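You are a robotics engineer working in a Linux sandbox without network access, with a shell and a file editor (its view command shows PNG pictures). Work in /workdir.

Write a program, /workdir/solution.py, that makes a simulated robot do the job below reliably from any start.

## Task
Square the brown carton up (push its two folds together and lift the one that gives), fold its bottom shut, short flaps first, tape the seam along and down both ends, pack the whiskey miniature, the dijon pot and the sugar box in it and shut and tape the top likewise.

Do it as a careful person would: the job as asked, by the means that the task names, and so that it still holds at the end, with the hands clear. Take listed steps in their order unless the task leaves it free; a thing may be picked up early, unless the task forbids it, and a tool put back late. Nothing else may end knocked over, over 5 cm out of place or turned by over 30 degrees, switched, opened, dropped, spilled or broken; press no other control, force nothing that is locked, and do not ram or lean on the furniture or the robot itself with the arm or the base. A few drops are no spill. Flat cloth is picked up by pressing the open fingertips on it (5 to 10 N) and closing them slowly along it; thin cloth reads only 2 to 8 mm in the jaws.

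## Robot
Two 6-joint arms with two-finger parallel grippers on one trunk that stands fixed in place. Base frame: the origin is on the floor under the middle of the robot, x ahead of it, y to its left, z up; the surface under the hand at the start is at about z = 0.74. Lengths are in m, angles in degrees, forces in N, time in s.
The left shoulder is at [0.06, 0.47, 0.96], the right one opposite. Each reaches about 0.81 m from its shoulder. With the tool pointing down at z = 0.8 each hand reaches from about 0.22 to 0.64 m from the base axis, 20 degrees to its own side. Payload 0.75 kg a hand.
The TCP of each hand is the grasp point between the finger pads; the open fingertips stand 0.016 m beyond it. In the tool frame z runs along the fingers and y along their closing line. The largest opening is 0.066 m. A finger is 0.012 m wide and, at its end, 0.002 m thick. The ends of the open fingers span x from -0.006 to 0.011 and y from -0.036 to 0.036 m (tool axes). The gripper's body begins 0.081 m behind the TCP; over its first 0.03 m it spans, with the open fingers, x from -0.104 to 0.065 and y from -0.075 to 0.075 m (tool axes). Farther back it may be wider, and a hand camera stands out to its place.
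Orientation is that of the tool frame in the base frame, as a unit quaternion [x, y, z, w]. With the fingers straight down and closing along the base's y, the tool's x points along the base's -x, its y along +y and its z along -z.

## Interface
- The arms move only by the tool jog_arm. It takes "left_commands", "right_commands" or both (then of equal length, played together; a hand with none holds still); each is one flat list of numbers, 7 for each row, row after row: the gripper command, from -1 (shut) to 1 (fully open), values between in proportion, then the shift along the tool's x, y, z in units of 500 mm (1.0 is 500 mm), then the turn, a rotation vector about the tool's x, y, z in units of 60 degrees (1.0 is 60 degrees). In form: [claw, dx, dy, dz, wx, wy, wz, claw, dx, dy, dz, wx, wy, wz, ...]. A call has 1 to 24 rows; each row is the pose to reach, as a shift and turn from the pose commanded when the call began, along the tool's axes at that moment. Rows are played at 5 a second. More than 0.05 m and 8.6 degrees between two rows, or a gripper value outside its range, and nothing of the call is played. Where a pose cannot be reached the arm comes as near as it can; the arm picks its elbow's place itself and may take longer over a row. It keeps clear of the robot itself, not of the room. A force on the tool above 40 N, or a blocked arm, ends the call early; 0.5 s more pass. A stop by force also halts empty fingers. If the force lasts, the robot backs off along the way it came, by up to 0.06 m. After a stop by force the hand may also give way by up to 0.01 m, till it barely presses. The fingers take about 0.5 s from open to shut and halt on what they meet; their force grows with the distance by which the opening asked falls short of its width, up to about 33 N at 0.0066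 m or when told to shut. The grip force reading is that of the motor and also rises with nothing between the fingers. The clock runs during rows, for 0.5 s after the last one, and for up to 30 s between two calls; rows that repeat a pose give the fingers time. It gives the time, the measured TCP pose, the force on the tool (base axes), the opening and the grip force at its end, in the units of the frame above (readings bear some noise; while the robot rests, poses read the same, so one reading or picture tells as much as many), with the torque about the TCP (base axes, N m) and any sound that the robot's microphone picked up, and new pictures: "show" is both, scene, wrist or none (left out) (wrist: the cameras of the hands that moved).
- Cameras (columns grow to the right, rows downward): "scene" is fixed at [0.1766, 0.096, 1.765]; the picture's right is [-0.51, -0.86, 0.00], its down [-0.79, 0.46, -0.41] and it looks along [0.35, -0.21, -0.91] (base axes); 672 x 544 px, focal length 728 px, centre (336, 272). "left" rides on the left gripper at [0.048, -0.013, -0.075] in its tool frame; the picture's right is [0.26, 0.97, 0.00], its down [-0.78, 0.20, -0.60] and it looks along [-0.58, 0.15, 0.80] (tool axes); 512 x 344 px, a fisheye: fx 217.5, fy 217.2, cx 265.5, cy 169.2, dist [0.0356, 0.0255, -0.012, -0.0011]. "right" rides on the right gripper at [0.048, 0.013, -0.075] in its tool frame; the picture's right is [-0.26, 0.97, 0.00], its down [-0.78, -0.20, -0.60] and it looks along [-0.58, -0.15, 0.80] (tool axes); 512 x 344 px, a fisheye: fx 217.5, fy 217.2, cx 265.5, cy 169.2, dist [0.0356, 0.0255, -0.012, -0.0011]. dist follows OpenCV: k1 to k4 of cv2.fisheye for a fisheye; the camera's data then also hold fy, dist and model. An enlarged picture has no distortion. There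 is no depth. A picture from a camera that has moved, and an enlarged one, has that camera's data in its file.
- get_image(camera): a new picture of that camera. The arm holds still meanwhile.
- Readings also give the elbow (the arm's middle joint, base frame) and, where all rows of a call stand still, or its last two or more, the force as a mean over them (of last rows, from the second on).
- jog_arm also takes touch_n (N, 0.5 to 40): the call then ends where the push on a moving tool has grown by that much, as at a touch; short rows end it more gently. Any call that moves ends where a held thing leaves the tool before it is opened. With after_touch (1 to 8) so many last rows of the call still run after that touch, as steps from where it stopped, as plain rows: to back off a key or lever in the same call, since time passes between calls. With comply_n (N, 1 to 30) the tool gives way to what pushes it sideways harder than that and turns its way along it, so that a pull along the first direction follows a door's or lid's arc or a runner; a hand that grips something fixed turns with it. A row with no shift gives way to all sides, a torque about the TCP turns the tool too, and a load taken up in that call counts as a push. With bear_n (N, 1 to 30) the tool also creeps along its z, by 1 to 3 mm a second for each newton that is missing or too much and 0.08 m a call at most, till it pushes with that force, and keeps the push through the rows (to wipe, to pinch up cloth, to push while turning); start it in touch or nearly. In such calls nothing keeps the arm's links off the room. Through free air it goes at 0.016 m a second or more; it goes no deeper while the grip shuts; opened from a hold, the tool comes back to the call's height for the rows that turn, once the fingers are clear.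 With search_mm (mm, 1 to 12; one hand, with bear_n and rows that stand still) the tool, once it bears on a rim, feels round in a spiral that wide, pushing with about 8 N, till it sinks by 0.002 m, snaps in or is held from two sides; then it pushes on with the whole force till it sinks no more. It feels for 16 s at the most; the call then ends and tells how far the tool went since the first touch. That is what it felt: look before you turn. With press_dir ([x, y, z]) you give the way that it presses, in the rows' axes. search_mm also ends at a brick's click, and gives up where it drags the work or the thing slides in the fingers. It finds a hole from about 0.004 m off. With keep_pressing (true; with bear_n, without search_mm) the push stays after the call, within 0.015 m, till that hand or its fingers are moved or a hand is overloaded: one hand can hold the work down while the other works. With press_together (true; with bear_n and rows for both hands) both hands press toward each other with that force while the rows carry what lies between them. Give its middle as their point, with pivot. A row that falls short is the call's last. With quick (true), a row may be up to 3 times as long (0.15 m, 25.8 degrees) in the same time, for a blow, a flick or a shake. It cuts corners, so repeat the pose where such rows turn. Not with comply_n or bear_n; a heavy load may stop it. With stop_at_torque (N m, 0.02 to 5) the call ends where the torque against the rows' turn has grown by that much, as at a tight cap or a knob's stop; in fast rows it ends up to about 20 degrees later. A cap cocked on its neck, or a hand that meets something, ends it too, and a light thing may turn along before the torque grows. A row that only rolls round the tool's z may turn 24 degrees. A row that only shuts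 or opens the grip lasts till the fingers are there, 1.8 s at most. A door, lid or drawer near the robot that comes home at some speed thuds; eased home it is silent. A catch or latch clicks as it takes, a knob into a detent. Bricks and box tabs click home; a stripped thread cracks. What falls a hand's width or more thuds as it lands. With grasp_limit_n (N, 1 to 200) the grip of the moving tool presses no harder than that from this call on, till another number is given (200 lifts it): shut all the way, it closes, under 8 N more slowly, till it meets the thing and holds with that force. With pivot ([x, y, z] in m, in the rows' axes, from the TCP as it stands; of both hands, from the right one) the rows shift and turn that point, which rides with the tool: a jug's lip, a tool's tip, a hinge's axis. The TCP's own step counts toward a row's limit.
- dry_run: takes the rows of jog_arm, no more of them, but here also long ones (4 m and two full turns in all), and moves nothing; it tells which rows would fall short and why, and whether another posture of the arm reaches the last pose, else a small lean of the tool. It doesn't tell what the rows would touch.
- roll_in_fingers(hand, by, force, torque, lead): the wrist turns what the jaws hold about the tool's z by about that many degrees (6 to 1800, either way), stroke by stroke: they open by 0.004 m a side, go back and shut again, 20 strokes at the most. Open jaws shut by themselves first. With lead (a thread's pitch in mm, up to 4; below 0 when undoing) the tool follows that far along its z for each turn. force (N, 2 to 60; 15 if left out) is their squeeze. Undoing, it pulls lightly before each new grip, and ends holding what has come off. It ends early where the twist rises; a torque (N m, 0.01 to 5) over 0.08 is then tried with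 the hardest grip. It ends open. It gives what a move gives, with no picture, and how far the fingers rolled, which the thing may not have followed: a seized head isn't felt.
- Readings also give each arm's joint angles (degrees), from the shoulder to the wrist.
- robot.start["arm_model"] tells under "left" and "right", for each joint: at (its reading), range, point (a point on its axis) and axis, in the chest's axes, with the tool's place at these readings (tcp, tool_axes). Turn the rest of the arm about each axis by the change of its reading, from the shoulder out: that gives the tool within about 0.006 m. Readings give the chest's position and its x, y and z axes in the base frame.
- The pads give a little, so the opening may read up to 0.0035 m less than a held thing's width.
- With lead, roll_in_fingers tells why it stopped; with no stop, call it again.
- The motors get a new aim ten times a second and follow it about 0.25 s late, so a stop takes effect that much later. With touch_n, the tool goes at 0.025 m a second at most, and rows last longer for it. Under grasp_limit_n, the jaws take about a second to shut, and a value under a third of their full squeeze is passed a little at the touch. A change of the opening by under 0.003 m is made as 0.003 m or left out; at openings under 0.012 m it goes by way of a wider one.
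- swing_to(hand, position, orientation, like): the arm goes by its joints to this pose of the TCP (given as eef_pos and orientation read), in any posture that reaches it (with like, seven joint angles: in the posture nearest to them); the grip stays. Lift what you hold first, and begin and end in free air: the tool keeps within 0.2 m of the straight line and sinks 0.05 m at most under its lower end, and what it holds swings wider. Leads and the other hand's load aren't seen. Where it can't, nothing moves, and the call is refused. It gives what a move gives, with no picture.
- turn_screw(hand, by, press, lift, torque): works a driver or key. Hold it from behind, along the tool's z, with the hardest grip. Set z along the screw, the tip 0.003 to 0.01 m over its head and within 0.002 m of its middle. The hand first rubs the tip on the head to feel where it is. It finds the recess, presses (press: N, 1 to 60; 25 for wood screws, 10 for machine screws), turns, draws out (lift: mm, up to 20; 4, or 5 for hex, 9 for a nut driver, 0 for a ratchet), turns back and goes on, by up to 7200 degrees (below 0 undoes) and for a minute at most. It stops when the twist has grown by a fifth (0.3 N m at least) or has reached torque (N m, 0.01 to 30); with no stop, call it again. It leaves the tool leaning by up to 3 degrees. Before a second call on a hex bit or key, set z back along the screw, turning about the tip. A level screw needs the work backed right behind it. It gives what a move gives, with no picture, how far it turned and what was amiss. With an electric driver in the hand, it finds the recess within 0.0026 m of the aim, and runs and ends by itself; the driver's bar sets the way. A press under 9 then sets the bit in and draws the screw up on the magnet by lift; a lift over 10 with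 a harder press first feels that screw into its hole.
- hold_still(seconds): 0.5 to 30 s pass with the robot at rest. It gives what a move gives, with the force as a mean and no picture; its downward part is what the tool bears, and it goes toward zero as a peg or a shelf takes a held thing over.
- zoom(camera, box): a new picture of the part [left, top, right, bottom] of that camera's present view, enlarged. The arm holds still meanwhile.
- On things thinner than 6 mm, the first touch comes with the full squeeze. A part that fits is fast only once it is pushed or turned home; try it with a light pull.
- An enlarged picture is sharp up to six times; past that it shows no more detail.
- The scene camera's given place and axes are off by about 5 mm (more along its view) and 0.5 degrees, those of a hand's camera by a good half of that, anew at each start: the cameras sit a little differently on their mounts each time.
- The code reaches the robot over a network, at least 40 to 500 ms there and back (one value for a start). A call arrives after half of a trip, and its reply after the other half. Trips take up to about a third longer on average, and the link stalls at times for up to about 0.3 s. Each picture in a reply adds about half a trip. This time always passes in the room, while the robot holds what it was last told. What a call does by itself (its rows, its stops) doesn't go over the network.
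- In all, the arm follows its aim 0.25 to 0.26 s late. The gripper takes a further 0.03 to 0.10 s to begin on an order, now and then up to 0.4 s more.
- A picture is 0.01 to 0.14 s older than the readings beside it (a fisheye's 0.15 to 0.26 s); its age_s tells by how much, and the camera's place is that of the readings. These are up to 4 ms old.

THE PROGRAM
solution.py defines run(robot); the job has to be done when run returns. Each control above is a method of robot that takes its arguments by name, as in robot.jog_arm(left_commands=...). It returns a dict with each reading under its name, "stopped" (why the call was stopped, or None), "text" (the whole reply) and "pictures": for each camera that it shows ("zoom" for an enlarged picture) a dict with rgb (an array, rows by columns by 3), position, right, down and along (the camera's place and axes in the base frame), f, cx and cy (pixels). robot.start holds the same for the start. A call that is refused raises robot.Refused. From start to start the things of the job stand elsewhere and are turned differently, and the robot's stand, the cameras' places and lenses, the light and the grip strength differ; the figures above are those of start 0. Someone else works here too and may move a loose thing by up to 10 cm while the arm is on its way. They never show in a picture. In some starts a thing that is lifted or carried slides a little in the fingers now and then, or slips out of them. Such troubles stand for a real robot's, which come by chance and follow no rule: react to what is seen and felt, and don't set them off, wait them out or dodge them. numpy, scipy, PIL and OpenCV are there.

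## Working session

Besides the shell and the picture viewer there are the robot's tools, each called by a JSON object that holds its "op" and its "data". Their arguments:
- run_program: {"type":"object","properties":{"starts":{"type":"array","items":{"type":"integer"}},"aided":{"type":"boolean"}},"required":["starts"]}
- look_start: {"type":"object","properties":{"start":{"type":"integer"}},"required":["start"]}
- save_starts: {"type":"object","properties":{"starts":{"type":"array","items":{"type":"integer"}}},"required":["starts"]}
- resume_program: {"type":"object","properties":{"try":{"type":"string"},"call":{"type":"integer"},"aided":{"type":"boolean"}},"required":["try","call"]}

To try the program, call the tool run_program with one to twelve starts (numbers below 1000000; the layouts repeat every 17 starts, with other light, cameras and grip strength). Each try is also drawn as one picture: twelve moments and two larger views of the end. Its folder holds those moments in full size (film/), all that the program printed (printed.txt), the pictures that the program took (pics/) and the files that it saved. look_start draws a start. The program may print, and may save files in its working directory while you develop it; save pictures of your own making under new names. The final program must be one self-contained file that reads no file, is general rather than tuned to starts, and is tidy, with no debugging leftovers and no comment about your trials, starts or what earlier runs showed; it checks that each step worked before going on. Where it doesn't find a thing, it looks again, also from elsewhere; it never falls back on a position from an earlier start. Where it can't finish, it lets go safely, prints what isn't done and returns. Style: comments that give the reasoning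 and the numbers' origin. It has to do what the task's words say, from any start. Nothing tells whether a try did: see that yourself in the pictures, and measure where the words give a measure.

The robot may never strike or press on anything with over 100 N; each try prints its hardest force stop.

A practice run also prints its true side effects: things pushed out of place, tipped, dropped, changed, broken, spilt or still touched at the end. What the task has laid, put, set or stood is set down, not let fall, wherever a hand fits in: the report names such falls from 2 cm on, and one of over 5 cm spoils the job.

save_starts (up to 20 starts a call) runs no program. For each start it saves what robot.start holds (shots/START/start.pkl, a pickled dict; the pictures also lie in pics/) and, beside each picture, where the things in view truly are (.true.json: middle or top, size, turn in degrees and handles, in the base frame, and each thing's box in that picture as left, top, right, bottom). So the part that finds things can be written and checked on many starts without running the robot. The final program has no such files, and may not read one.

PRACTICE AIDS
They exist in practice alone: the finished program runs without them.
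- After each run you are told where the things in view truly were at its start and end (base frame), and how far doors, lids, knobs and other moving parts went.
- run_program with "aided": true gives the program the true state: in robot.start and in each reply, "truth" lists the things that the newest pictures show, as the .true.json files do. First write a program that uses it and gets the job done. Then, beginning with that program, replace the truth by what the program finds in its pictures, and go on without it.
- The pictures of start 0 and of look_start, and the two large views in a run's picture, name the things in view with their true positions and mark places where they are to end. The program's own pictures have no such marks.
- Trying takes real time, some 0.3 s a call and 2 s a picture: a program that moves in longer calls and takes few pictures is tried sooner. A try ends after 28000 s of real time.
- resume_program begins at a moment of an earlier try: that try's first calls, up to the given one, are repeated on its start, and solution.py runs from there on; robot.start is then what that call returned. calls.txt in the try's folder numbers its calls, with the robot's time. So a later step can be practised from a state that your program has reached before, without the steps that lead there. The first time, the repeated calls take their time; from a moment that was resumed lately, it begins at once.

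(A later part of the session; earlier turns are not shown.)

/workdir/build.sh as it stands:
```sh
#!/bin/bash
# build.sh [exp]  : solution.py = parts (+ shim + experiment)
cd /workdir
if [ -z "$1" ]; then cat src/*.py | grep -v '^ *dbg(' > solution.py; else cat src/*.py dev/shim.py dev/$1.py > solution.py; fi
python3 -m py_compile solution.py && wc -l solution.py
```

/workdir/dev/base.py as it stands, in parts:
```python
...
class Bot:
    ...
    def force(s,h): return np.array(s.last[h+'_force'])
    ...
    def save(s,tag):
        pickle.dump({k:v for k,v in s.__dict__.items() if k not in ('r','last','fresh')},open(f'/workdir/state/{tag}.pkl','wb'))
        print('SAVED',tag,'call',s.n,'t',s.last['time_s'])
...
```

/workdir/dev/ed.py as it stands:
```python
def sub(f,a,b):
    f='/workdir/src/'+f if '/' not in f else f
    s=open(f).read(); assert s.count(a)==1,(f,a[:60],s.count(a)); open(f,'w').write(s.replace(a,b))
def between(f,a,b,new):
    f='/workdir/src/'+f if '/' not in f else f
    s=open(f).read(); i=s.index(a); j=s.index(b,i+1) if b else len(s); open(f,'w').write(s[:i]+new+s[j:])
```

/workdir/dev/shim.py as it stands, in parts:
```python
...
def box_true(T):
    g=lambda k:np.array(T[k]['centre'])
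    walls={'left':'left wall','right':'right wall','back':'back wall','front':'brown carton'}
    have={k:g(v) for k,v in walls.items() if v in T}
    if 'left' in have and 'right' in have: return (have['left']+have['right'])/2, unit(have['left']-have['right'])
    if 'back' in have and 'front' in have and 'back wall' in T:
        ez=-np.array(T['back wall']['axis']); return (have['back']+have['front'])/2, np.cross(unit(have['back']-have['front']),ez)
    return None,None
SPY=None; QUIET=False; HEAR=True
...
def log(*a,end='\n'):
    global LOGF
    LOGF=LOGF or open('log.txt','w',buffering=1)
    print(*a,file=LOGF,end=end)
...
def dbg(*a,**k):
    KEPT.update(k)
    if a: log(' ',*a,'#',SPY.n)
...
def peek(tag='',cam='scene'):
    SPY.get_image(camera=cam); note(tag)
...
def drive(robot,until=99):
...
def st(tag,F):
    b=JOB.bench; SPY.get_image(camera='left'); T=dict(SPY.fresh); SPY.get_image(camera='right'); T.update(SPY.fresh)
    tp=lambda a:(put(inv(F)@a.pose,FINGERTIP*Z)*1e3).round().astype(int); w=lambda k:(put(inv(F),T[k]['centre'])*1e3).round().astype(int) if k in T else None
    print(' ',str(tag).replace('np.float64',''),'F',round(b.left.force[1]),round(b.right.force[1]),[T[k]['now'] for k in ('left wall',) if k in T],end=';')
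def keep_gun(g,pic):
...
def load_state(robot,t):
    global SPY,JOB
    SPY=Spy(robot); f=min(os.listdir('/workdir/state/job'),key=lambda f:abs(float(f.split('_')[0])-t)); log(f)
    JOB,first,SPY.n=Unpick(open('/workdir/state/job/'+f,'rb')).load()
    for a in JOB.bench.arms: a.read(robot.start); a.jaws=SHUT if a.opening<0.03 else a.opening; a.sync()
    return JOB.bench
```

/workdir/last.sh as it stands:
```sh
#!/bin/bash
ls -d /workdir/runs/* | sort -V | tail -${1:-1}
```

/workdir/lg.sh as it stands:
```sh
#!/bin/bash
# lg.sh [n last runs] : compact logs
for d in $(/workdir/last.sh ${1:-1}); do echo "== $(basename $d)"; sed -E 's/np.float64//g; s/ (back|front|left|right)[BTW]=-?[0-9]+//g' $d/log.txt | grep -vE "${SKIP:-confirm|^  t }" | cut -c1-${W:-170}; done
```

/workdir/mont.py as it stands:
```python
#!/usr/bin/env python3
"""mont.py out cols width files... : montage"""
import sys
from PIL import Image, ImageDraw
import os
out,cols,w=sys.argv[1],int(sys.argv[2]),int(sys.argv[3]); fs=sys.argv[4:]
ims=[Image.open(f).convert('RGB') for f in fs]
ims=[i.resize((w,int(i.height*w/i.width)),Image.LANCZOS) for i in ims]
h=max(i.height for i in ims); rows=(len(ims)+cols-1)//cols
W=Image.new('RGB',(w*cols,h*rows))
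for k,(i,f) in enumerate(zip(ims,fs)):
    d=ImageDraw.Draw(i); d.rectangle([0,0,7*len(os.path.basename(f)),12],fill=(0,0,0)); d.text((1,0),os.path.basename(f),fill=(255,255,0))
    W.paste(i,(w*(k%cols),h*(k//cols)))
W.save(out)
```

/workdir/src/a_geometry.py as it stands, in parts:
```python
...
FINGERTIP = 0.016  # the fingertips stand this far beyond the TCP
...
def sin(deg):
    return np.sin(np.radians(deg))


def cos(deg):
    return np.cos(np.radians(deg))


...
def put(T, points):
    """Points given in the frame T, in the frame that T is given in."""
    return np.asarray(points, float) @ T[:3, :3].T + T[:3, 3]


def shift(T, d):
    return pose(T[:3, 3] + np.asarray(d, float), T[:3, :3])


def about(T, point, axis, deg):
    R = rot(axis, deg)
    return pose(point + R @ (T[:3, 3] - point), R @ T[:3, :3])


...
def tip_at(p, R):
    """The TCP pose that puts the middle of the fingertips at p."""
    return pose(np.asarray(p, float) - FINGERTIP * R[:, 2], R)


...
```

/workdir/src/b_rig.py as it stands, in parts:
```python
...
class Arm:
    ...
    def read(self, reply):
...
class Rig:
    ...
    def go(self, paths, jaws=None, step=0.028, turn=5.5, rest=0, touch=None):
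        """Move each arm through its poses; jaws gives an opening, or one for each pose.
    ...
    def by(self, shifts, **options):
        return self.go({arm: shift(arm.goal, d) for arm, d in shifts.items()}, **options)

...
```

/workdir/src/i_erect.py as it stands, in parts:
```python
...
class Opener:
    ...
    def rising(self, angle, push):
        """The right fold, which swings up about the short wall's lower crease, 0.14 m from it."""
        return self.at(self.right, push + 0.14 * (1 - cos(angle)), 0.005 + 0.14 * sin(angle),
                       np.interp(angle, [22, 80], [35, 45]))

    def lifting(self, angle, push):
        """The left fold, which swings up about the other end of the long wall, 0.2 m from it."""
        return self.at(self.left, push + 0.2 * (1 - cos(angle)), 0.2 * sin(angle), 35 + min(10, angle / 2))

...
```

```bash
cd /workdir; sed -n '/D1#/,$p' runs/123_start104/log.txt | sed -E 's/np.float64//g; s/ (back|front|left|right)[BT]=-?[0-9]+//g' | grep -v "^    \|^  File\|^<run" | cut -c1-170 | head -50; python3 -c "
from PIL import Image
im=Image.open('runs/123_start104/film.png'); im.crop((0,0,1280,600)).save('v/a.png')"
```

```text
D1#186 t=295
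  press 1.0 [-1. -1. 11.] # 199
  drag [-7. -9.  6.] [3. 2. 6.] # 200
  drag [10.  8. -2.] [4. 2. 6.] # 201
  drag [ 9.  9. -3.] [4. 2. 6.] # 202
  inspect l0.69 r0.72 s0.85 skew 0 [0, 0, 0, 0] # 220  backW=178 leftW=2
  zero -4.0 [-8.  8. 10.] # 233
  zero -2.5 [-11.  -6.  16.] # 235
  set [(-1.9), (-0.6)] [(0.9), (9.1)] # 240
  touch [(0.7), (8.4)] 22 -11 # 241
  lift 9 -0.8 [-10.  26.  16.] [  0. -18.  -6.] # 242
  lift 14 -3.3 [-9. 26. 16.] [ -1. -20.  -3.] # 243
  lift 19 -5.8 [-8. 26. 15.] [ -2. -19.  -4.] # 244
  lift 24 -8.4 [-6. 24. 16.] [ -2. -19.  -1.] # 245
  lift 29 -11.7 [-6. 24. 14.] [ -0. -19.  -0.] # 246
  up [-5. 19.  8.] [-12. -21.   8.] # 247
  over # 249 true [ 0.373 -0.026  0.89 ] yaw 88.3 err [  -4.  -34. -138.] -88.3 backW=45 leftW=135
  over [ -2.  20. -10.] [ -6. -20.   6.] None # 249
  let go # 254 true [ 0.362 -0.066  0.836] yaw 89.7 err [  7.   7. -84.] -89.7 backW=86 leftW=94 rightW=94
  None # 254
  inspect l0.31! r0.15! s0.14! l0.47 r0.11! s0.05! skew 0 [0, -3, 0, 0] # 287  
D2#288 t=478
  inspect l0.16! r0.18! s0.13! l0.30! r0.21! s0.22! l0.33! r0.33! s0.47! skew 0 [0, -3, 0, 0] # 338 true [ 0.634 -0.575  0.818] yaw 69.0 err [-28. 539.  55.] 25.0 backW=9
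  TROUBLE the carton is not to be seen as it should be nding it bottom up', lambda: stand_on_flaps(bench)),
 # 338
  inspect l0.25! r0.12! s0.46 l0.17! r0.17! s0.48 l0.27! r0.22! s0.43! skew 0 [0, -3, 0, 0] # 384 true [ 0.634 -0.575  0.818] yaw 69.0 err [-39. 421.  55.] -16.2 backW=97
  TROUBLE the carton is not to be seen as it should be recent call last):
 # 384
  inspect l0.15! r0.18! s0.42! l0.09! r0.05! s0.56 l0.34! r0.34! s0.37! skew 0 [0, -3, 0, 0] # 430 true [ 0.634 -0.576  0.818] yaw 69.3 err [-42. 290.  55.] -2.0 backW=97
  TROUBLE the carton is not to be seen as it should be recent call last):
 # 430
   # 439 
```

View /workdir/v/a.png

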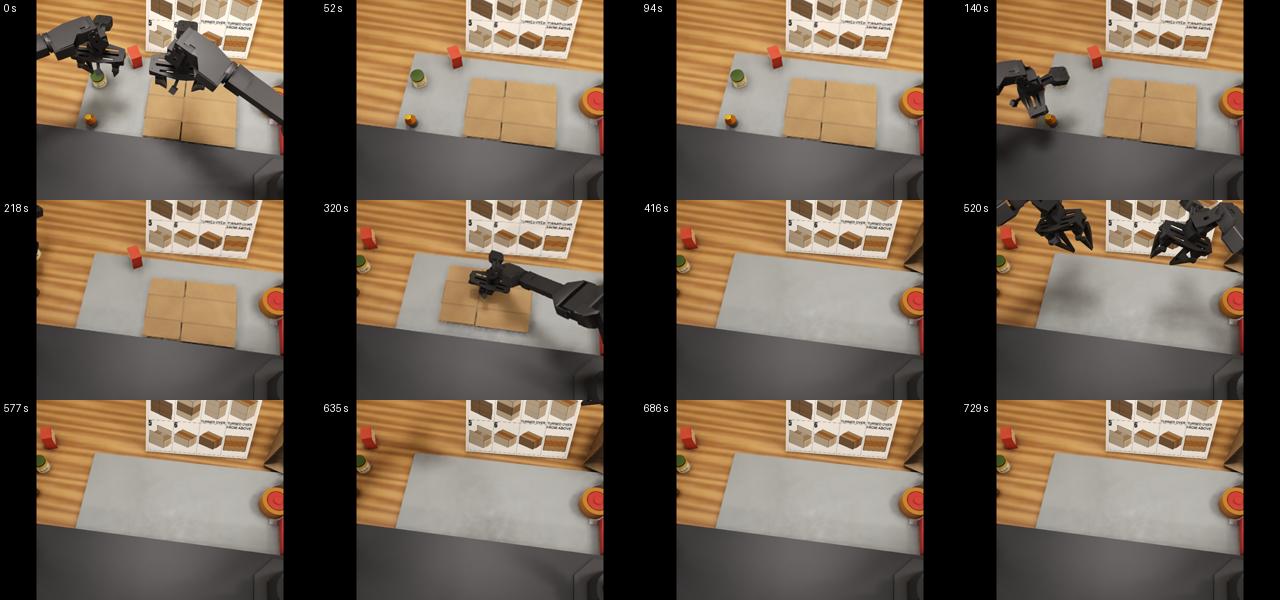

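```bash
cd /workdir && ls runs/123_start104/pics | grep png | awk -F_ '$1>=245 && $1<=266' | tr '\n' ' '; python3 mont.py v/a.png 3 430 $(ls runs/123_start104/pics/*.png | awk -F/ '{split($NF,a,"_"); if (a[1]+0>=248 && a[1]+0<=260) print}'); for s in 101 102 103 105 106 107 108; do grep -E "^  (touch|lift 29|over \[|let go)" runs/123_start$s/log.txt | sed -E 's/np.float64//g; s/ (back|front|left|right)[BT]=-?[0-9]+//g; s/err.*backW/backW/' | cut -c1-90 | tr '\n' '|'; echo; done
```

```text
251_left.png 252_right.png 253_scene.png   touch [(1.0), (8.5)] 19 -7 # 232|  lift 29 -10.7 [-8. 22. 12.] [ -6. -19.   0.] # 237|  over [-5. 20. -6.] [ -9. -18.   7.] None # 240|  let go # 245 true [ 0.356 -0.089  0.825] yaw 83.5 backW=96 leftW=84 rightW=84|
  touch [(1.0), (8.8)] 21 -10 # 220|  lift 29 -11.6 [-7. 20. 12.] [ -0. -13.  -1.] # 225|  over [-12.  26.  -1.] [ -5. -16.   6.] None # 228|  let go # 233 true [ 0.421 -0.1    0.825] yaw 87.2 backW=96 leftW=84 rightW=84|
  touch [(1.3), (7.8)] 20 -10 # 220|  lift 29 -12.6 [-8. 20. 13.] [ -0. -12.  -0.] # 225|  over [-9. 21. -8.] [ -5. -20.   8.] None # 228|  let go # 233 true [ 0.396 -0.052  0.825] yaw -81.2 backW=95 leftW=85 rightW=85|
  touch [(1.4), (9.2)] 17 -8 # 232|  lift 29 -10.3 [-9. 20. 13.] [ -4. -17.   1.] # 237|  over [ -4.  20. -10.] [ -9. -19.  10.] None # 240|  let go # 245 true [ 0.405 -0.054  0.825] yaw 83.2 backW=95 leftW=85 rightW=85|
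  touch [(0.8), (8.0)] 16 -8 # 228|  lift 29 -11.6 [-7. 18. 12.] [ -2. -13.  -0.] # 233|  over [-2. 16. -9.] [ -8. -18.   7.] None # 236|  let go # 241 true [ 0.4   -0.003  0.825] yaw 86.3 backW=94 leftW=86 rightW=86|
  touch [(1.1), (8.8)] 17 -10 # 222|  lift 29 -12.6 [-8. 16. 10.] [ -2. -12.  -1.] # 227|  over [-1. 16. -9.] [ -9. -20.   5.] None # 230|  let go # 235 true [0.416 0.016 0.825] yaw 88.9 backW=96 leftW=84 rightW=84|
  touch [(-0.3), (8.8)] 17 -6 # 227|  lift 29 -11.6 [-4. 15.  7.] [ -2. -12.  -3.] # 232|  over [-4. 17. -6.] [ -5. -15.   3.] None # 235|  let go # 240 true [ 0.366 -0.094  0.825] yaw 86.9 backW=95 leftW=85 rightW=85|
```

View /workdir/v/a.png

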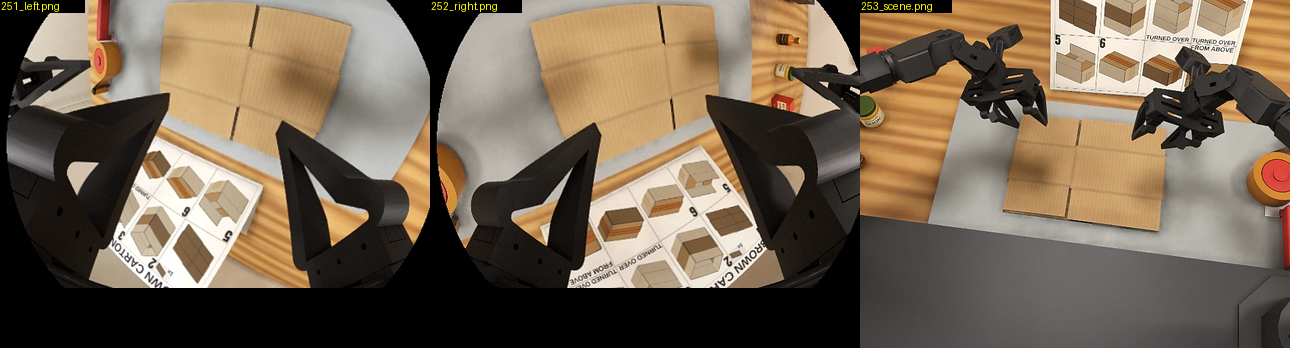

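```bash
cd /workdir && ls runs/123_start104/pics | grep png | awk -F_ '$1>253 && $1<=310' | tr '\n' ' '; python3 mont.py v/a.png 3 430 $(ls runs/123_start104/pics/*.png | awk -F/ '{split($NF,a,"_"); if (a[1]+0>253 && a[1]+0<=300) print}' | head -3)
```

```text
284_left.png 289_right.png 297_scene.png 306_left.png 307_right.png 308_scene.png 309_left.png 
```

View /workdir/v/a.png

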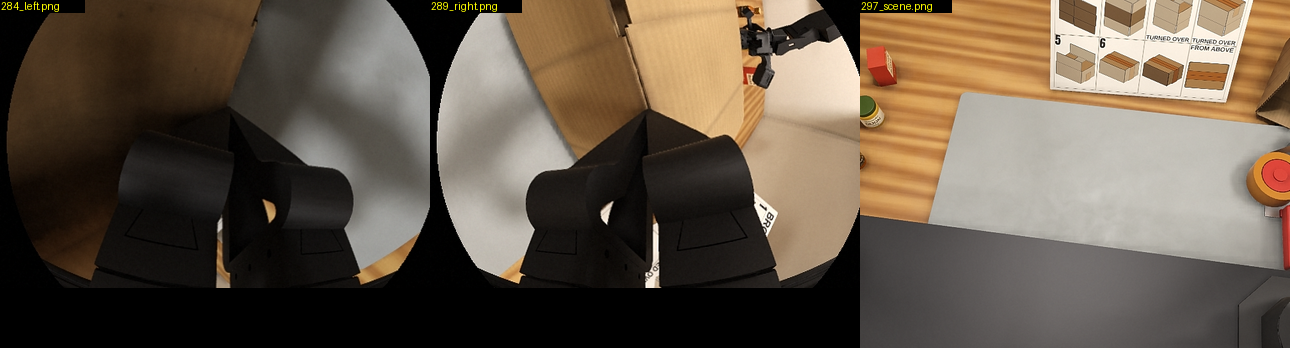

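```bash
cd /workdir && sed -n '247,256p' runs/123_start104/calls.txt | tr '\n' ';'; cat > dev/exp.py <<'E'
MODE=open('/workdir/dev/mode.txt').read().strip()
def run(robot):
    b=load_state(robot,295); rig=b.rig; l,r=b.left,b.right
    def show(tag):
        SPY.get_image(camera='right'); c,ex=box_true(SPY.fresh); tip=put(r.pose,FINGERTIP*Z)
        log(tag,'tip',tip.round(3),'box',None if c is None else (c.round(3),((tip-c)*1e3).round()),'F',r.force.round(),l.force.round(),'o',r.opening,[v['now'] for k,v in SPY.fresh.items() if k.endswith('wall') and 'now' in v])
    show('start')
    if MODE=='open':
        for w in (0.008,0.016,0.03):
            rig.go({r:shift(r.goal,-0.005*r.goal[:3,1]*np.sign(r.goal[1,1]))},{r:w},rest=2); show(f'open {w}')
    if MODE=='down':
        rig.by({l:0.02*Y+0.002*Z},step=0.006); show('left off')
        for k in range(4):
            rig.by({r:-0.006*Z-0.005*Y},step=0.003); show('down')
    if MODE=='tilt':
        rig.by({l:0.02*Y+0.002*Z},step=0.006); show('left off')
        tip=put(r.goal,FINGERTIP*Z)
        for k in range(3):
            rig.go({r:about(r.goal,tip,X,-12)},step=0.006); show('tilt')
    for k in range(3):
        rig.by({r:-0.015*Y+0.005*Z*k},step=0.006); show('away')
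E
echo down > dev/mode.txt; ./build.sh exp
```

```text
247 389.9 s jog_arm;248 395.1 s jog_arm;249 395.4 s get_image;250 399.9 s jog_arm;251 401.5 s jog_arm;252 403.1 s jog_arm;253 404.7 s jog_arm;254 405.0 s get_image;255 407.3 s jog_arm;256 411.5 s jog_arm;2415 solution.py
```

{"op": "resume_program", "data": {"try": "123_start104", "call": 251, "aided": true}}

```text
start 104: the program ran to its end; ended at 417 s after 17 calls; force stops 0; side effects: parcel right is still touched; parcel back is still touched; picture: runs/124_start104/film.png
truly, at the start (base frame, m): brown carton middle [0.321, -0.087, 0.754], turned -90.0 degrees; whiskey miniature middle [0.225, 0.2, 0.792], turned -15.0 degrees; brown carton inside top [0.277, -0.087, 0.825], turned -90.0 degrees; dijon pot middle [0.394, 0.209, 0.785], turned -51.0 degrees; sugar box middle [0.505, 0.086, 0.791], turned -151.0 degrees; brown carton left wall middle [0.321, -0.057, 0.76], turned to 2.0 degrees (shut 90.0, open 0.0); brown carton left top flap middle [0.404, -0.057, 0.76], turned to 0.0 degrees (shut 90.0, open 0.0); brown carton left bottom flap middle [0.239, -0.057, 0.76], turned to 0.0 degrees (shut 90.0, open 0.0); brown carton front bottom flap middle [0.235, -0.087, 0.754], turned to 0.0 degrees (shut 90.0, open 0.0); brown carton front top flap middle [0.408, -0.087, 0.754], turned to 0.0 degrees (shut 90.0, open 0.0); brown carton back bottom flap middle [0.236, -0.227, 0.763], turned to 0.0 degrees (shut 90.0, open 0.0); brown carton back wall middle [0.322, -0.227, 0.763], turned to 178.0 degrees (shut 90.0, open 0.0); grey packing board middle [0.347, -0.157, 0.746], turned -90.0 degrees; brown carton back top flap middle [0.408, -0.227, 0.763], turned to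 0.0 degrees (shut 90.0, open 0.0)
truly, at the end (base frame, m): brown carton middle [0.368, -0.053, 0.754], turned -92.0 degrees; whiskey miniature middle [0.32, 0.46, 0.78], turned -15.0 degrees; brown carton inside top [0.323, -0.052, 0.825], turned -92.0 degrees; dijon pot middle [0.433, 0.455, 0.773], turned -55.0 degrees; sugar box middle [0.555, 0.458, 0.779], turned -160.0 degrees; brown carton right wall middle [0.365, -0.167, 0.824], turned to 79.6 degrees (shut 90.0, open 0.0); brown carton left wall middle [0.37, 0.036, 0.825], turned to 79.6 degrees (shut 90.0, open 0.0); brown carton back wall middle [0.367, -0.078, 0.895], turned to 100.4 degrees (shut 90.0, open 0.0); brown carton right top flap middle [0.447, -0.169, 0.824], turned to -0.0 degrees (shut 90.0, open 0.0); brown carton right bottom flap middle [0.282, -0.165, 0.824], turned to -0.0 degrees (shut 90.0, open 0.0); brown carton left bottom flap middle [0.288, 0.039, 0.825], turned to 0.0 degrees (shut 90.0, open 0.0); brown carton left top flap middle [0.453, 0.034, 0.825], turned to 0.0 degrees (shut 90.0, open 0.0); brown carton back top flap middle [0.454, -0.08, 0.895], turned to 0.0 degrees (shut 90.0, open 0.0); brown carton back bottom flap middle [0.281, -0.076, 0.895], turned to 0.0 degrees (shut 90.0, open 0.0); grey packing board middle [0.347, -0.157, 0.746], turned -90.0 degrees; brown carton front bottom flap middle [0.282, -0.05, 0.754], turned to 1.2 degrees (shut 90.0, open 0.0)
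truly, parts that move: brown carton left wall turns from 90 (shut) to 0 (open) degrees: 2 at the start, 2 to 135 on the way, 79.6 at the end; brown carton left top flap turns from 90 (shut) to 0 (open) degrees: 0 at the start, 0 to 0 on the way, 0 at the end; brown carton left bottom flap turns from 90 (shut) to 0 (open) degrees: 0 at the start, 0 to 0 on the way, 0 at the end; brown carton front bottom flap turns from 90 (shut) to 0 (open) degrees: 0 at the start, 0 to 1.2 on the way, 1.2 at the end; brown carton front top flap turns from 90 (shut) to 0 (open) degrees: 0 at the start, 0 to 0.1 on the way, 0.1 at the end; brown carton back bottom flap turns from 90 (shut) to 0 (open) degrees: 0 at the start, 0 to 0 on the way, 0 at the end; brown carton back wall turns from 90 (shut) to 0 (open) degrees: 178 at the start, 45 to 178 on the way, 100.4 at the end; brown carton back top flap turns from 90 (shut) to 0 (open) degrees: 0 at the start, 0 to 0 on the way, 0 at the end
```

```bash
cd /workdir && cat $(./last.sh 1)/log.txt | sed 's/array//g'
```

```text
294.9_0.5468_-0.7111.pkl
start tip [ 0.37  -0.113  0.896] box (([ 0.364, -0.032,  0.83 ]), ([  6., -81.,  66.])) F [ 8.  5. -4.] [-7.  8.  5.] o 0.0 [107.0, 107.0, 73.0]
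left off tip [ 0.37  -0.114  0.896] box (([ 0.364, -0.031,  0.826]), ([  6., -83.,  70.])) F [ 7.  5. -4.] [ 6. -4. -3.] o 0.0 [104.3, 104.3, 75.7]
down tip [ 0.372 -0.118  0.891] box (([ 0.366, -0.034,  0.823]), ([  6., -85.,  67.])) F [ 1. -0.  6.] [ 5. -5. -2.] o 0.0 [104.3, 104.3, 75.7]
down tip [ 0.373 -0.119  0.891] box (([ 0.367, -0.034,  0.823]), ([  6., -85.,  67.])) F [ 3.  5. 10.] [ 4. -4. -3.] o 0.0 [104.3, 104.3, 75.7]
down tip [ 0.373 -0.12   0.891] box (([ 0.368, -0.034,  0.823]), ([  5., -85.,  67.])) F [ 3.  7. 16.] [ 3. -3. -3.] o 0.0 [104.1, 104.1, 75.9]
down tip [ 0.374 -0.121  0.891] box (([ 0.368, -0.036,  0.823]), ([  6., -85.,  68.])) F [ 2. 10. 21.] [ 3. -3. -3.] o 0.0 [103.5, 103.5, 76.5]
away tip [ 0.374 -0.139  0.894] box (([ 0.368, -0.045,  0.825]), ([  6., -94.,  69.])) F [ 1.  6. 12.] [ 3. -3. -3.] o 0.0 [96.1, 96.1, 83.9]
away tip [ 0.373 -0.157  0.895] box (([ 0.368, -0.054,  0.826]), ([   5., -103.,   69.])) F [ 2.  6. 10.] [ 3. -3. -1.] o 0.0 [88.8, 88.8, 91.2]
away tip [ 0.373 -0.179  0.893] box (([ 0.368, -0.066,  0.824]), ([   5., -114.,   69.])) F [6. 4. 1.] [ 2. -1. -3.] o 0.0 [79.6, 79.6, 100.4]
```

```bash
cd /workdir && echo open > dev/mode.txt
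```

```text
(no output)
```

{"op": "resume_program", "data": {"try": "123_start104", "call": 251, "aided": true}}

```text
start 104: the program ran to its end; ended at 413 s after 13 calls; force stops 0; side effects: parcel right is still touched; parcel back is still touched; picture: runs/125_start104/film.png
truly, at the start (base frame, m): brown carton middle [0.321, -0.087, 0.754], turned -90.0 degrees; whiskey miniature middle [0.225, 0.2, 0.792], turned -15.0 degrees; brown carton inside top [0.277, -0.087, 0.825], turned -90.0 degrees; dijon pot middle [0.394, 0.209, 0.785], turned -51.0 degrees; sugar box middle [0.505, 0.086, 0.791], turned -151.0 degrees; brown carton left wall middle [0.321, -0.057, 0.76], turned to 2.0 degrees (shut 90.0, open 0.0); brown carton left top flap middle [0.404, -0.057, 0.76], turned to 0.0 degrees (shut 90.0, open 0.0); brown carton left bottom flap middle [0.239, -0.057, 0.76], turned to 0.0 degrees (shut 90.0, open 0.0); brown carton front bottom flap middle [0.235, -0.087, 0.754], turned to 0.0 degrees (shut 90.0, open 0.0); brown carton front top flap middle [0.408, -0.087, 0.754], turned to 0.0 degrees (shut 90.0, open 0.0); brown carton back bottom flap middle [0.236, -0.227, 0.763], turned to 0.0 degrees (shut 90.0, open 0.0); brown carton back wall middle [0.322, -0.227, 0.763], turned to 178.0 degrees (shut 90.0, open 0.0); grey packing board middle [0.347, -0.157, 0.746], turned -90.0 degrees; brown carton back top flap middle [0.408, -0.227, 0.763], turned to 0.0 degrees (shut 90.0, open 0.0)
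truly, at the end (base frame, m): brown carton middle [0.366, -0.074, 0.757], turned -91.0 degrees; whiskey miniature middle [0.32, 0.46, 0.78], turned -15.0 degrees; dijon pot middle [0.433, 0.455, 0.773], turned -55.0 degrees; sugar box middle [0.555, 0.458, 0.779], turned -160.0 degrees; brown carton right wall middle [0.364, -0.173, 0.833], turned to 90.5 degrees (shut 90.0, open 0.0); brown carton left wall middle [0.367, 0.031, 0.826], turned to 90.5 degrees (shut 90.0, open 0.0); brown carton back wall middle [0.365, -0.068, 0.901], turned to 89.5 degrees (shut 90.0, open 0.0); brown carton right top flap middle [0.447, -0.174, 0.833], turned to -0.0 degrees (shut 90.0, open 0.0); brown carton right bottom flap middle [0.282, -0.172, 0.832], turned to -0.0 degrees (shut 90.0, open 0.0); brown carton left top flap middle [0.45, 0.029, 0.826], turned to 0.0 degrees (shut 90.0, open 0.0); brown carton left bottom flap middle [0.285, 0.032, 0.825], turned to 0.0 degrees (shut 90.0, open 0.0); brown carton back top flap middle [0.452, -0.069, 0.902], turned to 0.0 degrees (shut 90.0, open 0.0); brown carton back bottom flap middle [0.279, -0.067, 0.9], turned to 0.0 degrees (shut 90.0, open 0.0); grey packing board middle [0.347, -0.157, 0.746], turned -90.0 degrees; brown carton front bottom flap middle [0.28, -0.073, 0.758], turned to 1.2 degrees (shut 90.0, open 0.0); carton leaflet middle [0.671, -0.151, 0.873], turned -88.0 degrees
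truly, parts that move: brown carton left wall turns from 90 (shut) to 0 (open) degrees: 2 at the start, 2 to 107.5 on the way, 90.5 at the end; brown carton left top flap turns from 90 (shut) to 0 (open) degrees: 0 at the start, 0 to 0 on the way, 0 at the end; brown carton left bottom flap turns from 90 (shut) to 0 (open) degrees: 0 at the start, 0 to 0 on the way, 0 at the end; brown carton front bottom flap turns from 90 (shut) to 0 (open) degrees: 0 at the start, 0 to 1.2 on the way, 1.2 at the end; brown carton front top flap turns from 90 (shut) to 0 (open) degrees: 0 at the start, 0 to 0 on the way, 0 at the end; brown carton back bottom flap turns from 90 (shut) to 0 (open) degrees: 0 at the start, 0 to 0 on the way, 0 at the end; brown carton back wall turns from 90 (shut) to 0 (open) degrees: 178 at the start, 72.5 to 178 on the way, 89.5 at the end; brown carton back top flap turns from 90 (shut) to 0 (open) degrees: 0 at the start, 0 to 0 on the way, 0 at the end
```

```bash
cd /workdir && cat $(./last.sh 1)/log.txt | sed 's/array//g'; ls $(./last.sh 1)/pics/*.png | head -3
```

```text
294.9_0.5468_-0.7111.pkl
start tip [ 0.37  -0.113  0.896] box (([ 0.364, -0.032,  0.83 ]), ([  6., -81.,  66.])) F [ 8.  5. -4.] [-7.  8.  5.] o 0.0 [107.0, 107.0, 73.0]
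open 0.008 tip [ 0.372 -0.118  0.895] box (([ 0.366, -0.034,  0.826]), ([  6., -84.,  69.])) F [2. 2. 2.] [-5.  6.  5.] o 0.0 [103.5, 103.5, 76.5]
open 0.016 tip [ 0.374 -0.12   0.892] box (([ 0.368, -0.036,  0.823]), ([  6., -85.,  68.])) F [2. 2. 6.] [-4.  5.  4.] o 0.0 [103.7, 103.7, 76.3]
open 0.03 tip [ 0.374 -0.121  0.892] box (([ 0.368, -0.036,  0.823]), ([  6., -85.,  68.])) F [ 3.  3. 10.] [-4.  5.  3.] o 0.0 [103.6, 103.6, 76.4]
away tip [ 0.373 -0.137  0.894] box (([ 0.368, -0.044,  0.825]), ([  5., -93.,  69.])) F [6. 6. 2.] [-3.  4.  4.] o 0.0 [97.2, 97.2, 82.8]
away tip [ 0.373 -0.154  0.895] box (([ 0.368, -0.053,  0.826]), ([   6., -101.,   69.])) F [ 8.  6. -1.] [-4.  3.  3.] o 0.0 [90.1, 90.1, 89.9]
away tip [ 0.372 -0.169  0.902] box (([ 0.366, -0.071,  0.829]), ([  7., -98.,  73.])) F [ 8.  5. -4.] [-2.  2.  3.] o 0.0 [90.5, 90.5, 89.5]
/workdir/runs/125_start104/pics/292_right.png
/workdir/runs/125_start104/pics/294_right.png
/workdir/runs/125_start104/pics/296_right.png
```

```bash
cd /workdir && python3 - <<'E'
import sys; sys.path.insert(0,'dev')
from ed import *
sub('/workdir/dev/exp.py',"    for k in range(3):\n        rig.by({r:-0.015","""    if MODE=='arc':
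        rig.by({l:0.02*Y+0.002*Z},step=0.006); show('left off')
        tip=put(r.pose,FINGERTIP*Z); R=r.goal[:3,:3]; hinge=tip-0.14*np.array([0,-cos(104),sin(104)])
        for a in (95,85,75,65,55,45):
            rig.go({r:tip_at(hinge+0.130*np.array([0,-cos(a),sin(a)]),R)},step=0.006); show(a)
    for k in range(3):
        rig.by({r:-0.015""")
E
echo arc > dev/mode.txt; ./build.sh exp
```

```text
2420 solution.py
```

{"op": "resume_program", "data": {"try": "123_start104", "call": 251}}

```text
start 104: the program ran to its end; ended at 422 s after 21 calls; force stops 0; side effects: none; picture: runs/126_start104/film.png
truly, at the start (base frame, m): brown carton middle [0.321, -0.087, 0.754], turned -90.0 degrees; whiskey miniature middle [0.225, 0.2, 0.792], turned -15.0 degrees; brown carton inside top [0.277, -0.087, 0.825], turned -90.0 degrees; dijon pot middle [0.394, 0.209, 0.785], turned -51.0 degrees; sugar box middle [0.505, 0.086, 0.791], turned -151.0 degrees; brown carton left wall middle [0.321, -0.057, 0.76], turned to 2.0 degrees (shut 90.0, open 0.0); brown carton left top flap middle [0.404, -0.057, 0.76], turned to 0.0 degrees (shut 90.0, open 0.0); brown carton left bottom flap middle [0.239, -0.057, 0.76], turned to 0.0 degrees (shut 90.0, open 0.0); brown carton front bottom flap middle [0.235, -0.087, 0.754], turned to 0.0 degrees (shut 90.0, open 0.0); brown carton front top flap middle [0.408, -0.087, 0.754], turned to 0.0 degrees (shut 90.0, open 0.0); brown carton back bottom flap middle [0.236, -0.227, 0.763], turned to 0.0 degrees (shut 90.0, open 0.0); brown carton back wall middle [0.322, -0.227, 0.763], turned to 178.0 degrees (shut 90.0, open 0.0); grey packing board middle [0.347, -0.157, 0.746], turned -90.0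 degrees; brown carton back top flap middle [0.408, -0.227, 0.763], turned to 0.0 degrees (shut 90.0, open 0.0)
truly, at the end (base frame, m): brown carton middle [0.367, -0.039, 0.754], turned -91.0 degrees; whiskey miniature middle [0.32, 0.46, 0.78], turned -15.0 degrees; dijon pot middle [0.433, 0.455, 0.773], turned -55.0 degrees; sugar box middle [0.555, 0.458, 0.779], turned -160.0 degrees; brown carton left wall middle [0.368, 0.027, 0.817], turned to 59.4 degrees (shut 90.0, open 0.0); brown carton left bottom flap middle [0.286, 0.029, 0.817], turned to 0.0 degrees (shut 90.0, open 0.0); brown carton left top flap middle [0.45, 0.026, 0.817], turned to 0.0 degrees (shut 90.0, open 0.0); brown carton right wall middle [0.365, -0.176, 0.815], turned to 59.4 degrees (shut 90.0, open 0.0); brown carton right top flap middle [0.447, -0.177, 0.815], turned to -0.0 degrees (shut 90.0, open 0.0); brown carton right bottom flap middle [0.282, -0.175, 0.815], turned to -0.0 degrees (shut 90.0, open 0.0); brown carton front bottom flap middle [0.281, -0.037, 0.754], turned to 1.2 degrees (shut 90.0, open 0.0); brown carton front top flap middle [0.453, -0.04, 0.754], turned to 0.1 degrees (shut 90.0, open 0.0); brown carton back wall middle [0.366, -0.11, 0.878], turned to 120.6 degrees (shut 90.0, open 0.0); grey packing board middle [0.347, -0.157, 0.746], turned -90.0 degrees; red tape gun middle [0.347, -0.472, 0.781], turned 0.0 degrees; brown carton back top flap middle [0.452, -0.111, 0.878], turned to 0.0 degrees (shut 90.0, open 0.0)
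truly, parts that move: brown carton left wall turns from 90 (shut) to 0 (open) degrees: 2 at the start, 2 to 107.5 on the way, 59.4 at the end; brown carton left top flap turns from 90 (shut) to 0 (open) degrees: 0 at the start, 0 to 0 on the way, 0 at the end; brown carton left bottom flap turns from 90 (shut) to 0 (open) degrees: 0 at the start, 0 to 0 on the way, 0 at the end; brown carton front bottom flap turns from 90 (shut) to 0 (open) degrees: 0 at the start, 0 to 1.2 on the way, 1.2 at the end; brown carton front top flap turns from 90 (shut) to 0 (open) degrees: 0 at the start, 0 to 0.1 on the way, 0.1 at the end; brown carton back bottom flap turns from 90 (shut) to 0 (open) degrees: 0 at the start, 0 to 0 on the way, 0 at the end; brown carton back wall turns from 90 (shut) to 0 (open) degrees: 178 at the start, 72.5 to 178 on the way, 120.6 at the end; brown carton back top flap turns from 90 (shut) to 0 (open) degrees: 0 at the start, 0 to 0 on the way, 0 at the end
```

```bash
cd /workdir && cat $(./last.sh 1)/log.txt | sed 's/array//g; s/box None//'; python3 mont.py v/a.png 5 256 $(ls $(./last.sh 1)/pics/*.png | sed -n '2,11p')
```

```text
294.9_0.5468_-0.7111.pkl
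start tip [ 0.37  -0.113  0.896]  F [ 8.  5. -4.] [-7.  8.  5.] o 0.0 []
left off tip [ 0.37  -0.114  0.896]  F [ 7.  5. -4.] [ 7. -5. -2.] o 0.0 []
95 tip [ 0.373 -0.135  0.893]  F [ 7.  4. -2.] [ 5. -5. -4.] o 0.0 []
85 tip [ 0.373 -0.158  0.895]  F [ 6.  5. -0.] [ 5. -5. -3.] o 0.0 []
75 tip [ 0.373 -0.18   0.893]  F [5. 3. 2.] [ 4. -3. -4.] o 0.0 []
65 tip [ 0.373 -0.201  0.888]  F [3. 1. 5.] [ 3. -4. -4.] o 0.0 []
55 tip [ 0.372 -0.223  0.868]  F [1. 1. 3.] [ 3. -3. -3.] o 0.0 []
45 tip [ 0.371 -0.24   0.851]  F [2. 0. 3.] [ 3. -3. -3.] o 0.0 []
away tip [ 0.37  -0.256  0.852]  F [ 7.  3. -4.] [ 3. -3. -3.] o 0.0 []
away tip [ 0.372 -0.271  0.856]  F [ 7.  2. -5.] [ 2. -1. -2.] o 0.0 []
away tip [ 0.371 -0.286  0.867]  F [ 6.  2. -6.] [ 2. -2. -2.] o 0.0 []
```

View /workdir/v/a.png

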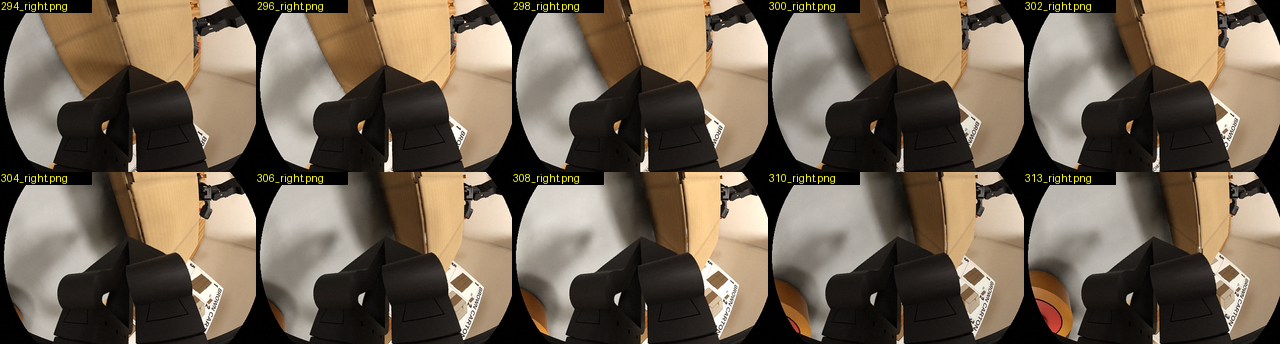

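```bash
cd /workdir
python3 - <<'E'
import sys; sys.path.insert(0,'dev')
from ed import *
between('i_erect.py',"        rig.go({left: self.lifting(2, push - 0.005)","def clamping",'''        rig.go({left: self.lifting(2, push - 0.005), right: self.rising(84, push - 0.01)}, step=0.008)
        # The opened fold may have nipped the right fingertips. Going back along its arc, they then drag it
        # down, bearing on the wall, till it lets them go; if they are free, they only pass through the air.
        rig.go({left: self.lifting(2, -0.015),
                right: [shift(self.rising(a, 0), -0.01 * Z) for a in range(75, 34, -10)]}, step=0.008)

    def let_go(self):
        self.rig.by({arm: 0.02 * arm.out + 0.002 * Z for arm in self.rig.arms}, step=0.006)
        self.rig.by({arm: 0.02 * arm.out + 0.02 * Z for arm in self.rig.arms}, step=0.008)
        dbg(peek('let go', 'right'))


''')
E
cat > dev/exp.py <<'E'
def run(robot):
    drive(robot,3)
E
./build.sh exp
```

```text
2400 solution.py
```

{"op": "resume_program", "data": {"try": "123_start104", "call": 186, "aided": true}}

```text
start 104: the program ran to its end; ended at 438 s after 86 calls; force stops 0; side effects: none; picture: runs/127_start104/film.png
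truly, at the start (base frame, m): brown carton middle [0.321, -0.087, 0.754], turned -90.0 degrees; whiskey miniature middle [0.225, 0.2, 0.792], turned -15.0 degrees; brown carton inside top [0.277, -0.087, 0.825], turned -90.0 degrees; dijon pot middle [0.394, 0.209, 0.785], turned -51.0 degrees; sugar box middle [0.505, 0.086, 0.791], turned -151.0 degrees; brown carton left wall middle [0.321, -0.057, 0.76], turned to 2.0 degrees (shut 90.0, open 0.0); brown carton left top flap middle [0.404, -0.057, 0.76], turned to 0.0 degrees (shut 90.0, open 0.0); brown carton left bottom flap middle [0.239, -0.057, 0.76], turned to 0.0 degrees (shut 90.0, open 0.0); brown carton front bottom flap middle [0.235, -0.087, 0.754], turned to 0.0 degrees (shut 90.0, open 0.0); brown carton front top flap middle [0.408, -0.087, 0.754], turned to 0.0 degrees (shut 90.0, open 0.0); brown carton back bottom flap middle [0.236, -0.227, 0.763], turned to 0.0 degrees (shut 90.0, open 0.0); brown carton back wall middle [0.322, -0.227, 0.763], turned to 178.0 degrees (shut 90.0, open 0.0); grey packing board middle [0.347, -0.157, 0.746], turned -90.0 degrees; brown carton back top flap middle [0.408, -0.227, 0.763], turned to 0.0 degrees (shut 90.0, open 0.0)
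truly, at the end (base frame, m): brown carton middle [0.379, 0.016, 0.754], turned -94.0 degrees; whiskey miniature middle [0.32, 0.46, 0.78], turned -15.0 degrees; brown carton inside top [0.334, 0.02, 0.825], turned -94.0 degrees; dijon pot middle [0.433, 0.455, 0.773], turned -55.0 degrees; sugar box middle [0.555, 0.458, 0.779], turned -160.0 degrees; brown carton back wall middle [0.373, -0.055, 0.878], turned to 120.6 degrees (shut 90.0, open 0.0); brown carton back bottom flap middle [0.287, -0.048, 0.878], turned to 0.0 degrees (shut 90.0, open 0.0); brown carton back top flap middle [0.459, -0.061, 0.878], turned to 0.0 degrees (shut 90.0, open 0.0); brown carton left wall middle [0.384, 0.082, 0.817], turned to 59.4 degrees (shut 90.0, open 0.0); brown carton right wall middle [0.368, -0.121, 0.815], turned to 59.4 degrees (shut 90.0, open 0.0); brown carton left bottom flap middle [0.301, 0.088, 0.817], turned to 0.0 degrees (shut 90.0, open 0.0); brown carton right bottom flap middle [0.286, -0.114, 0.815], turned to -0.0 degrees (shut 90.0, open 0.0); brown carton right top flap middle [0.45, -0.127, 0.815], turned to -0.0 degrees (shut 90.0, open 0.0); brown carton left top flap middle [0.466, 0.076, 0.817], turned to 0.0 degrees (shut 90.0, open 0.0); grey packing board middle [0.347, -0.157, 0.746], turned -90.0 degrees; brown carton front bottom flap middle [0.292, 0.023, 0.754], turned to 0.2 degrees (shut 90.0, open 0.0)
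truly, parts that move: brown carton left wall turns from 90 (shut) to 0 (open) degrees: 2 at the start, 2 to 135.1 on the way, 59.4 at the end; brown carton left top flap turns from 90 (shut) to 0 (open) degrees: 0 at the start, 0 to 0 on the way, 0 at the end; brown carton left bottom flap turns from 90 (shut) to 0 (open) degrees: 0 at the start, 0 to 0 on the way, 0 at the end; brown carton front bottom flap turns from 90 (shut) to 0 (open) degrees: 0 at the start, 0 to 0.2 on the way, 0.2 at the end; brown carton front top flap turns from 90 (shut) to 0 (open) degrees: 0 at the start, 0 to 1 on the way, 1 at the end; brown carton back bottom flap turns from 90 (shut) to 0 (open) degrees: 0 at the start, 0 to 0 on the way, 0 at the end; brown carton back wall turns from 90 (shut) to 0 (open) degrees: 178 at the start, 45 to 178 on the way, 120.6 at the end; brown carton back top flap turns from 90 (shut) to 0 (open) degrees: 0 at the start, 0 to 0 on the way, 0 at the end
D2#272
```

```bash
cd /workdir && SKIP="drag|press|zero" ./lg.sh 1; sed -n '/D10#/,/D12#/p' runs/123_start108/log.txt | sed -E 's/np.float64//g; s/ (back|front|left|right)[BW]=-?[0-9]+//g' | grep -v "^    \|^  File\|^<run\|^  t " | cut -c1-220
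```

```text
== 127_start104
  inspect l0.68 r0.72 s0.84 skew 0 [0, 0, 0, 0] # 220 
  set [(-2.0), (-0.8)] [(1.5), (9.1)] # 241
  touch [(1.3), (7.8)] 23 -13 # 242
  lift 9 -1.8 [-8. 27. 16.] [  3. -19.  -4.] # 243
  lift 14 -3.1 [-8. 27. 17.] [ -2. -20.  -4.] # 244
  lift 19 -5.1 [-7. 27. 18.] [ -3. -22.  -2.] # 245
  lift 24 -8.4 [-7. 28. 17.] [ -2. -23.  -1.] # 246
  lift 29 -12.6 [-7. 27. 16.] [ -3. -19.   1.] # 247
  up [-4. 21.  8.] [-10. -25.  10.] # 248
  over # 250 true [ 0.375 -0.021  0.893] yaw 88.9 err [  -6.  -37. -141.] -88.5
  over [ -3.  22. -10.] [ -6. -20.   8.] None # 250
  let go # 256 true [ 0.376 -0.019  0.816] yaw 85.5 err [ -7. -38. -64.] -85.1
  None # 256
  inspect l0.62 r0.51 s0.60 skew -5 [0, 6, 24, 15] # 271 true [ 0.376 -0.019  0.816] yaw 85.5 err [ -6. -39.   4.] 0.4
D2#272 t=438
D10#644 t=1261
  inspect l0.74 r0.78 s0.80 skew -3 [0, -48, -57, -57] # 665 true [ 0.372 -0.055  0.804] yaw 5.1 err [3. 6. 1.] 0.6 backT=-56 frontT=-57 leftT=-0 rightT=-48
  inspect r0.69 s0.66 skew -2 [45, 111, -54, -57] # 680 true [ 0.363 -0.057  0.804] yaw 3.1 err [4. 6. 0.] 0.4 backT=-56 frontT=-57 leftT=46 rightT=111
  inspect r0.69 s0.66 skew -3 [90, 90, -54, -57] # 695 true [ 0.363 -0.06   0.804] yaw 2.8 err [3. 5. 1.] 0.6 backT=-56 frontT=-57 leftT=91 rightT=102
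  [stop] 714 stopped in row 15 (left hand): the force on the tool passed its limit at 40 N (the readings are from after the stop); th
  TROUBLE stopped in row 15 (left hand): the force on the tool passed its limit at 40 N (the readings are from after the stop); the commanded pose is now the measured one old_side
 # 714
  inspect l0.32! r0.51 s0.59 l0.58 r0.73 s0.69 skew 0 [90, 66, -12, -27] # 747 true [ 0.359 -0.02   0.805] yaw 24.7 err [3. 2. 2.] 0.3 backT=-9 frontT=-26 leftT=91 rightT=66
  inspect l0.74 r0.79 s0.83 skew 1 [90, 66, -9, -27] # 769 true [ 0.372 -0.054  0.804] yaw 9.0 err [4. 6. 1.] -0.1 backT=-9 frontT=-27 leftT=91 rightT=66
  inspect r0.52 s0.63 skew 0 [90, 111, 126, -27] # 784 true [ 0.372 -0.056  0.804] yaw 9.6 err [4. 5. 1.] 0.8 backT=-9 frontT=-27 leftT=91 rightT=110
  inspect r0.70 s0.66 skew 0 [90, 90, 117, -27] # 800 true [ 0.37  -0.06   0.804] yaw 9.3 err [4. 5. 1.] 0.6 backT=-9 frontT=-29 leftT=94 rightT=90
  inspect l0.76 r0.76 s0.85 skew 2 [88, 88, 42, 45] # 832 true [ 0.37  -0.057  0.804] yaw 8.8 err [4. 5. 0.] 1.5 backT=44 frontT=44 leftT=94 rightT=87
D11#833 t=1651
  inspect l0.78 r0.73 s0.81 skew 1 [88, 88, 45, 45] # 855 true [ 0.369 -0.054  0.804] yaw 6.4 err [4. 6. 1.] 1.2 backT=44 frontT=44 leftT=94 rightT=87
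  gun 1.01 11 # 889
  heard 892 rip
  pry 17.0 -1.32 0.0248 # 892
  heard 893 snap, rip, rip
  gun 0.71 -1 # 898
  heard 899 rip
  settle 0.014 # 900 true [-15   6 -13] [0 2 0] est [-14   0   0] [0 3 0] roller err [6 9 1] o 0.0216
  heard 901 rip, rip, rip
  heard 906 rip, rip, rip
  heard 907 rip
  heard 912 rip
  heard 913 rip
  pry -23.0 1.13 0.0262 # 914
  heard 915 rip
  heard 916 snap
  inspect l0.67 r0.66 s0.55 skew 1 [88, 88, 87, 90] # 935 true [ 0.374 -0.054  0.804] yaw 7.6 err [4. 5. 1.] 1.5 backT=90 frontT=90 leftT=94 rightT=90
D12#950 t=1914
```

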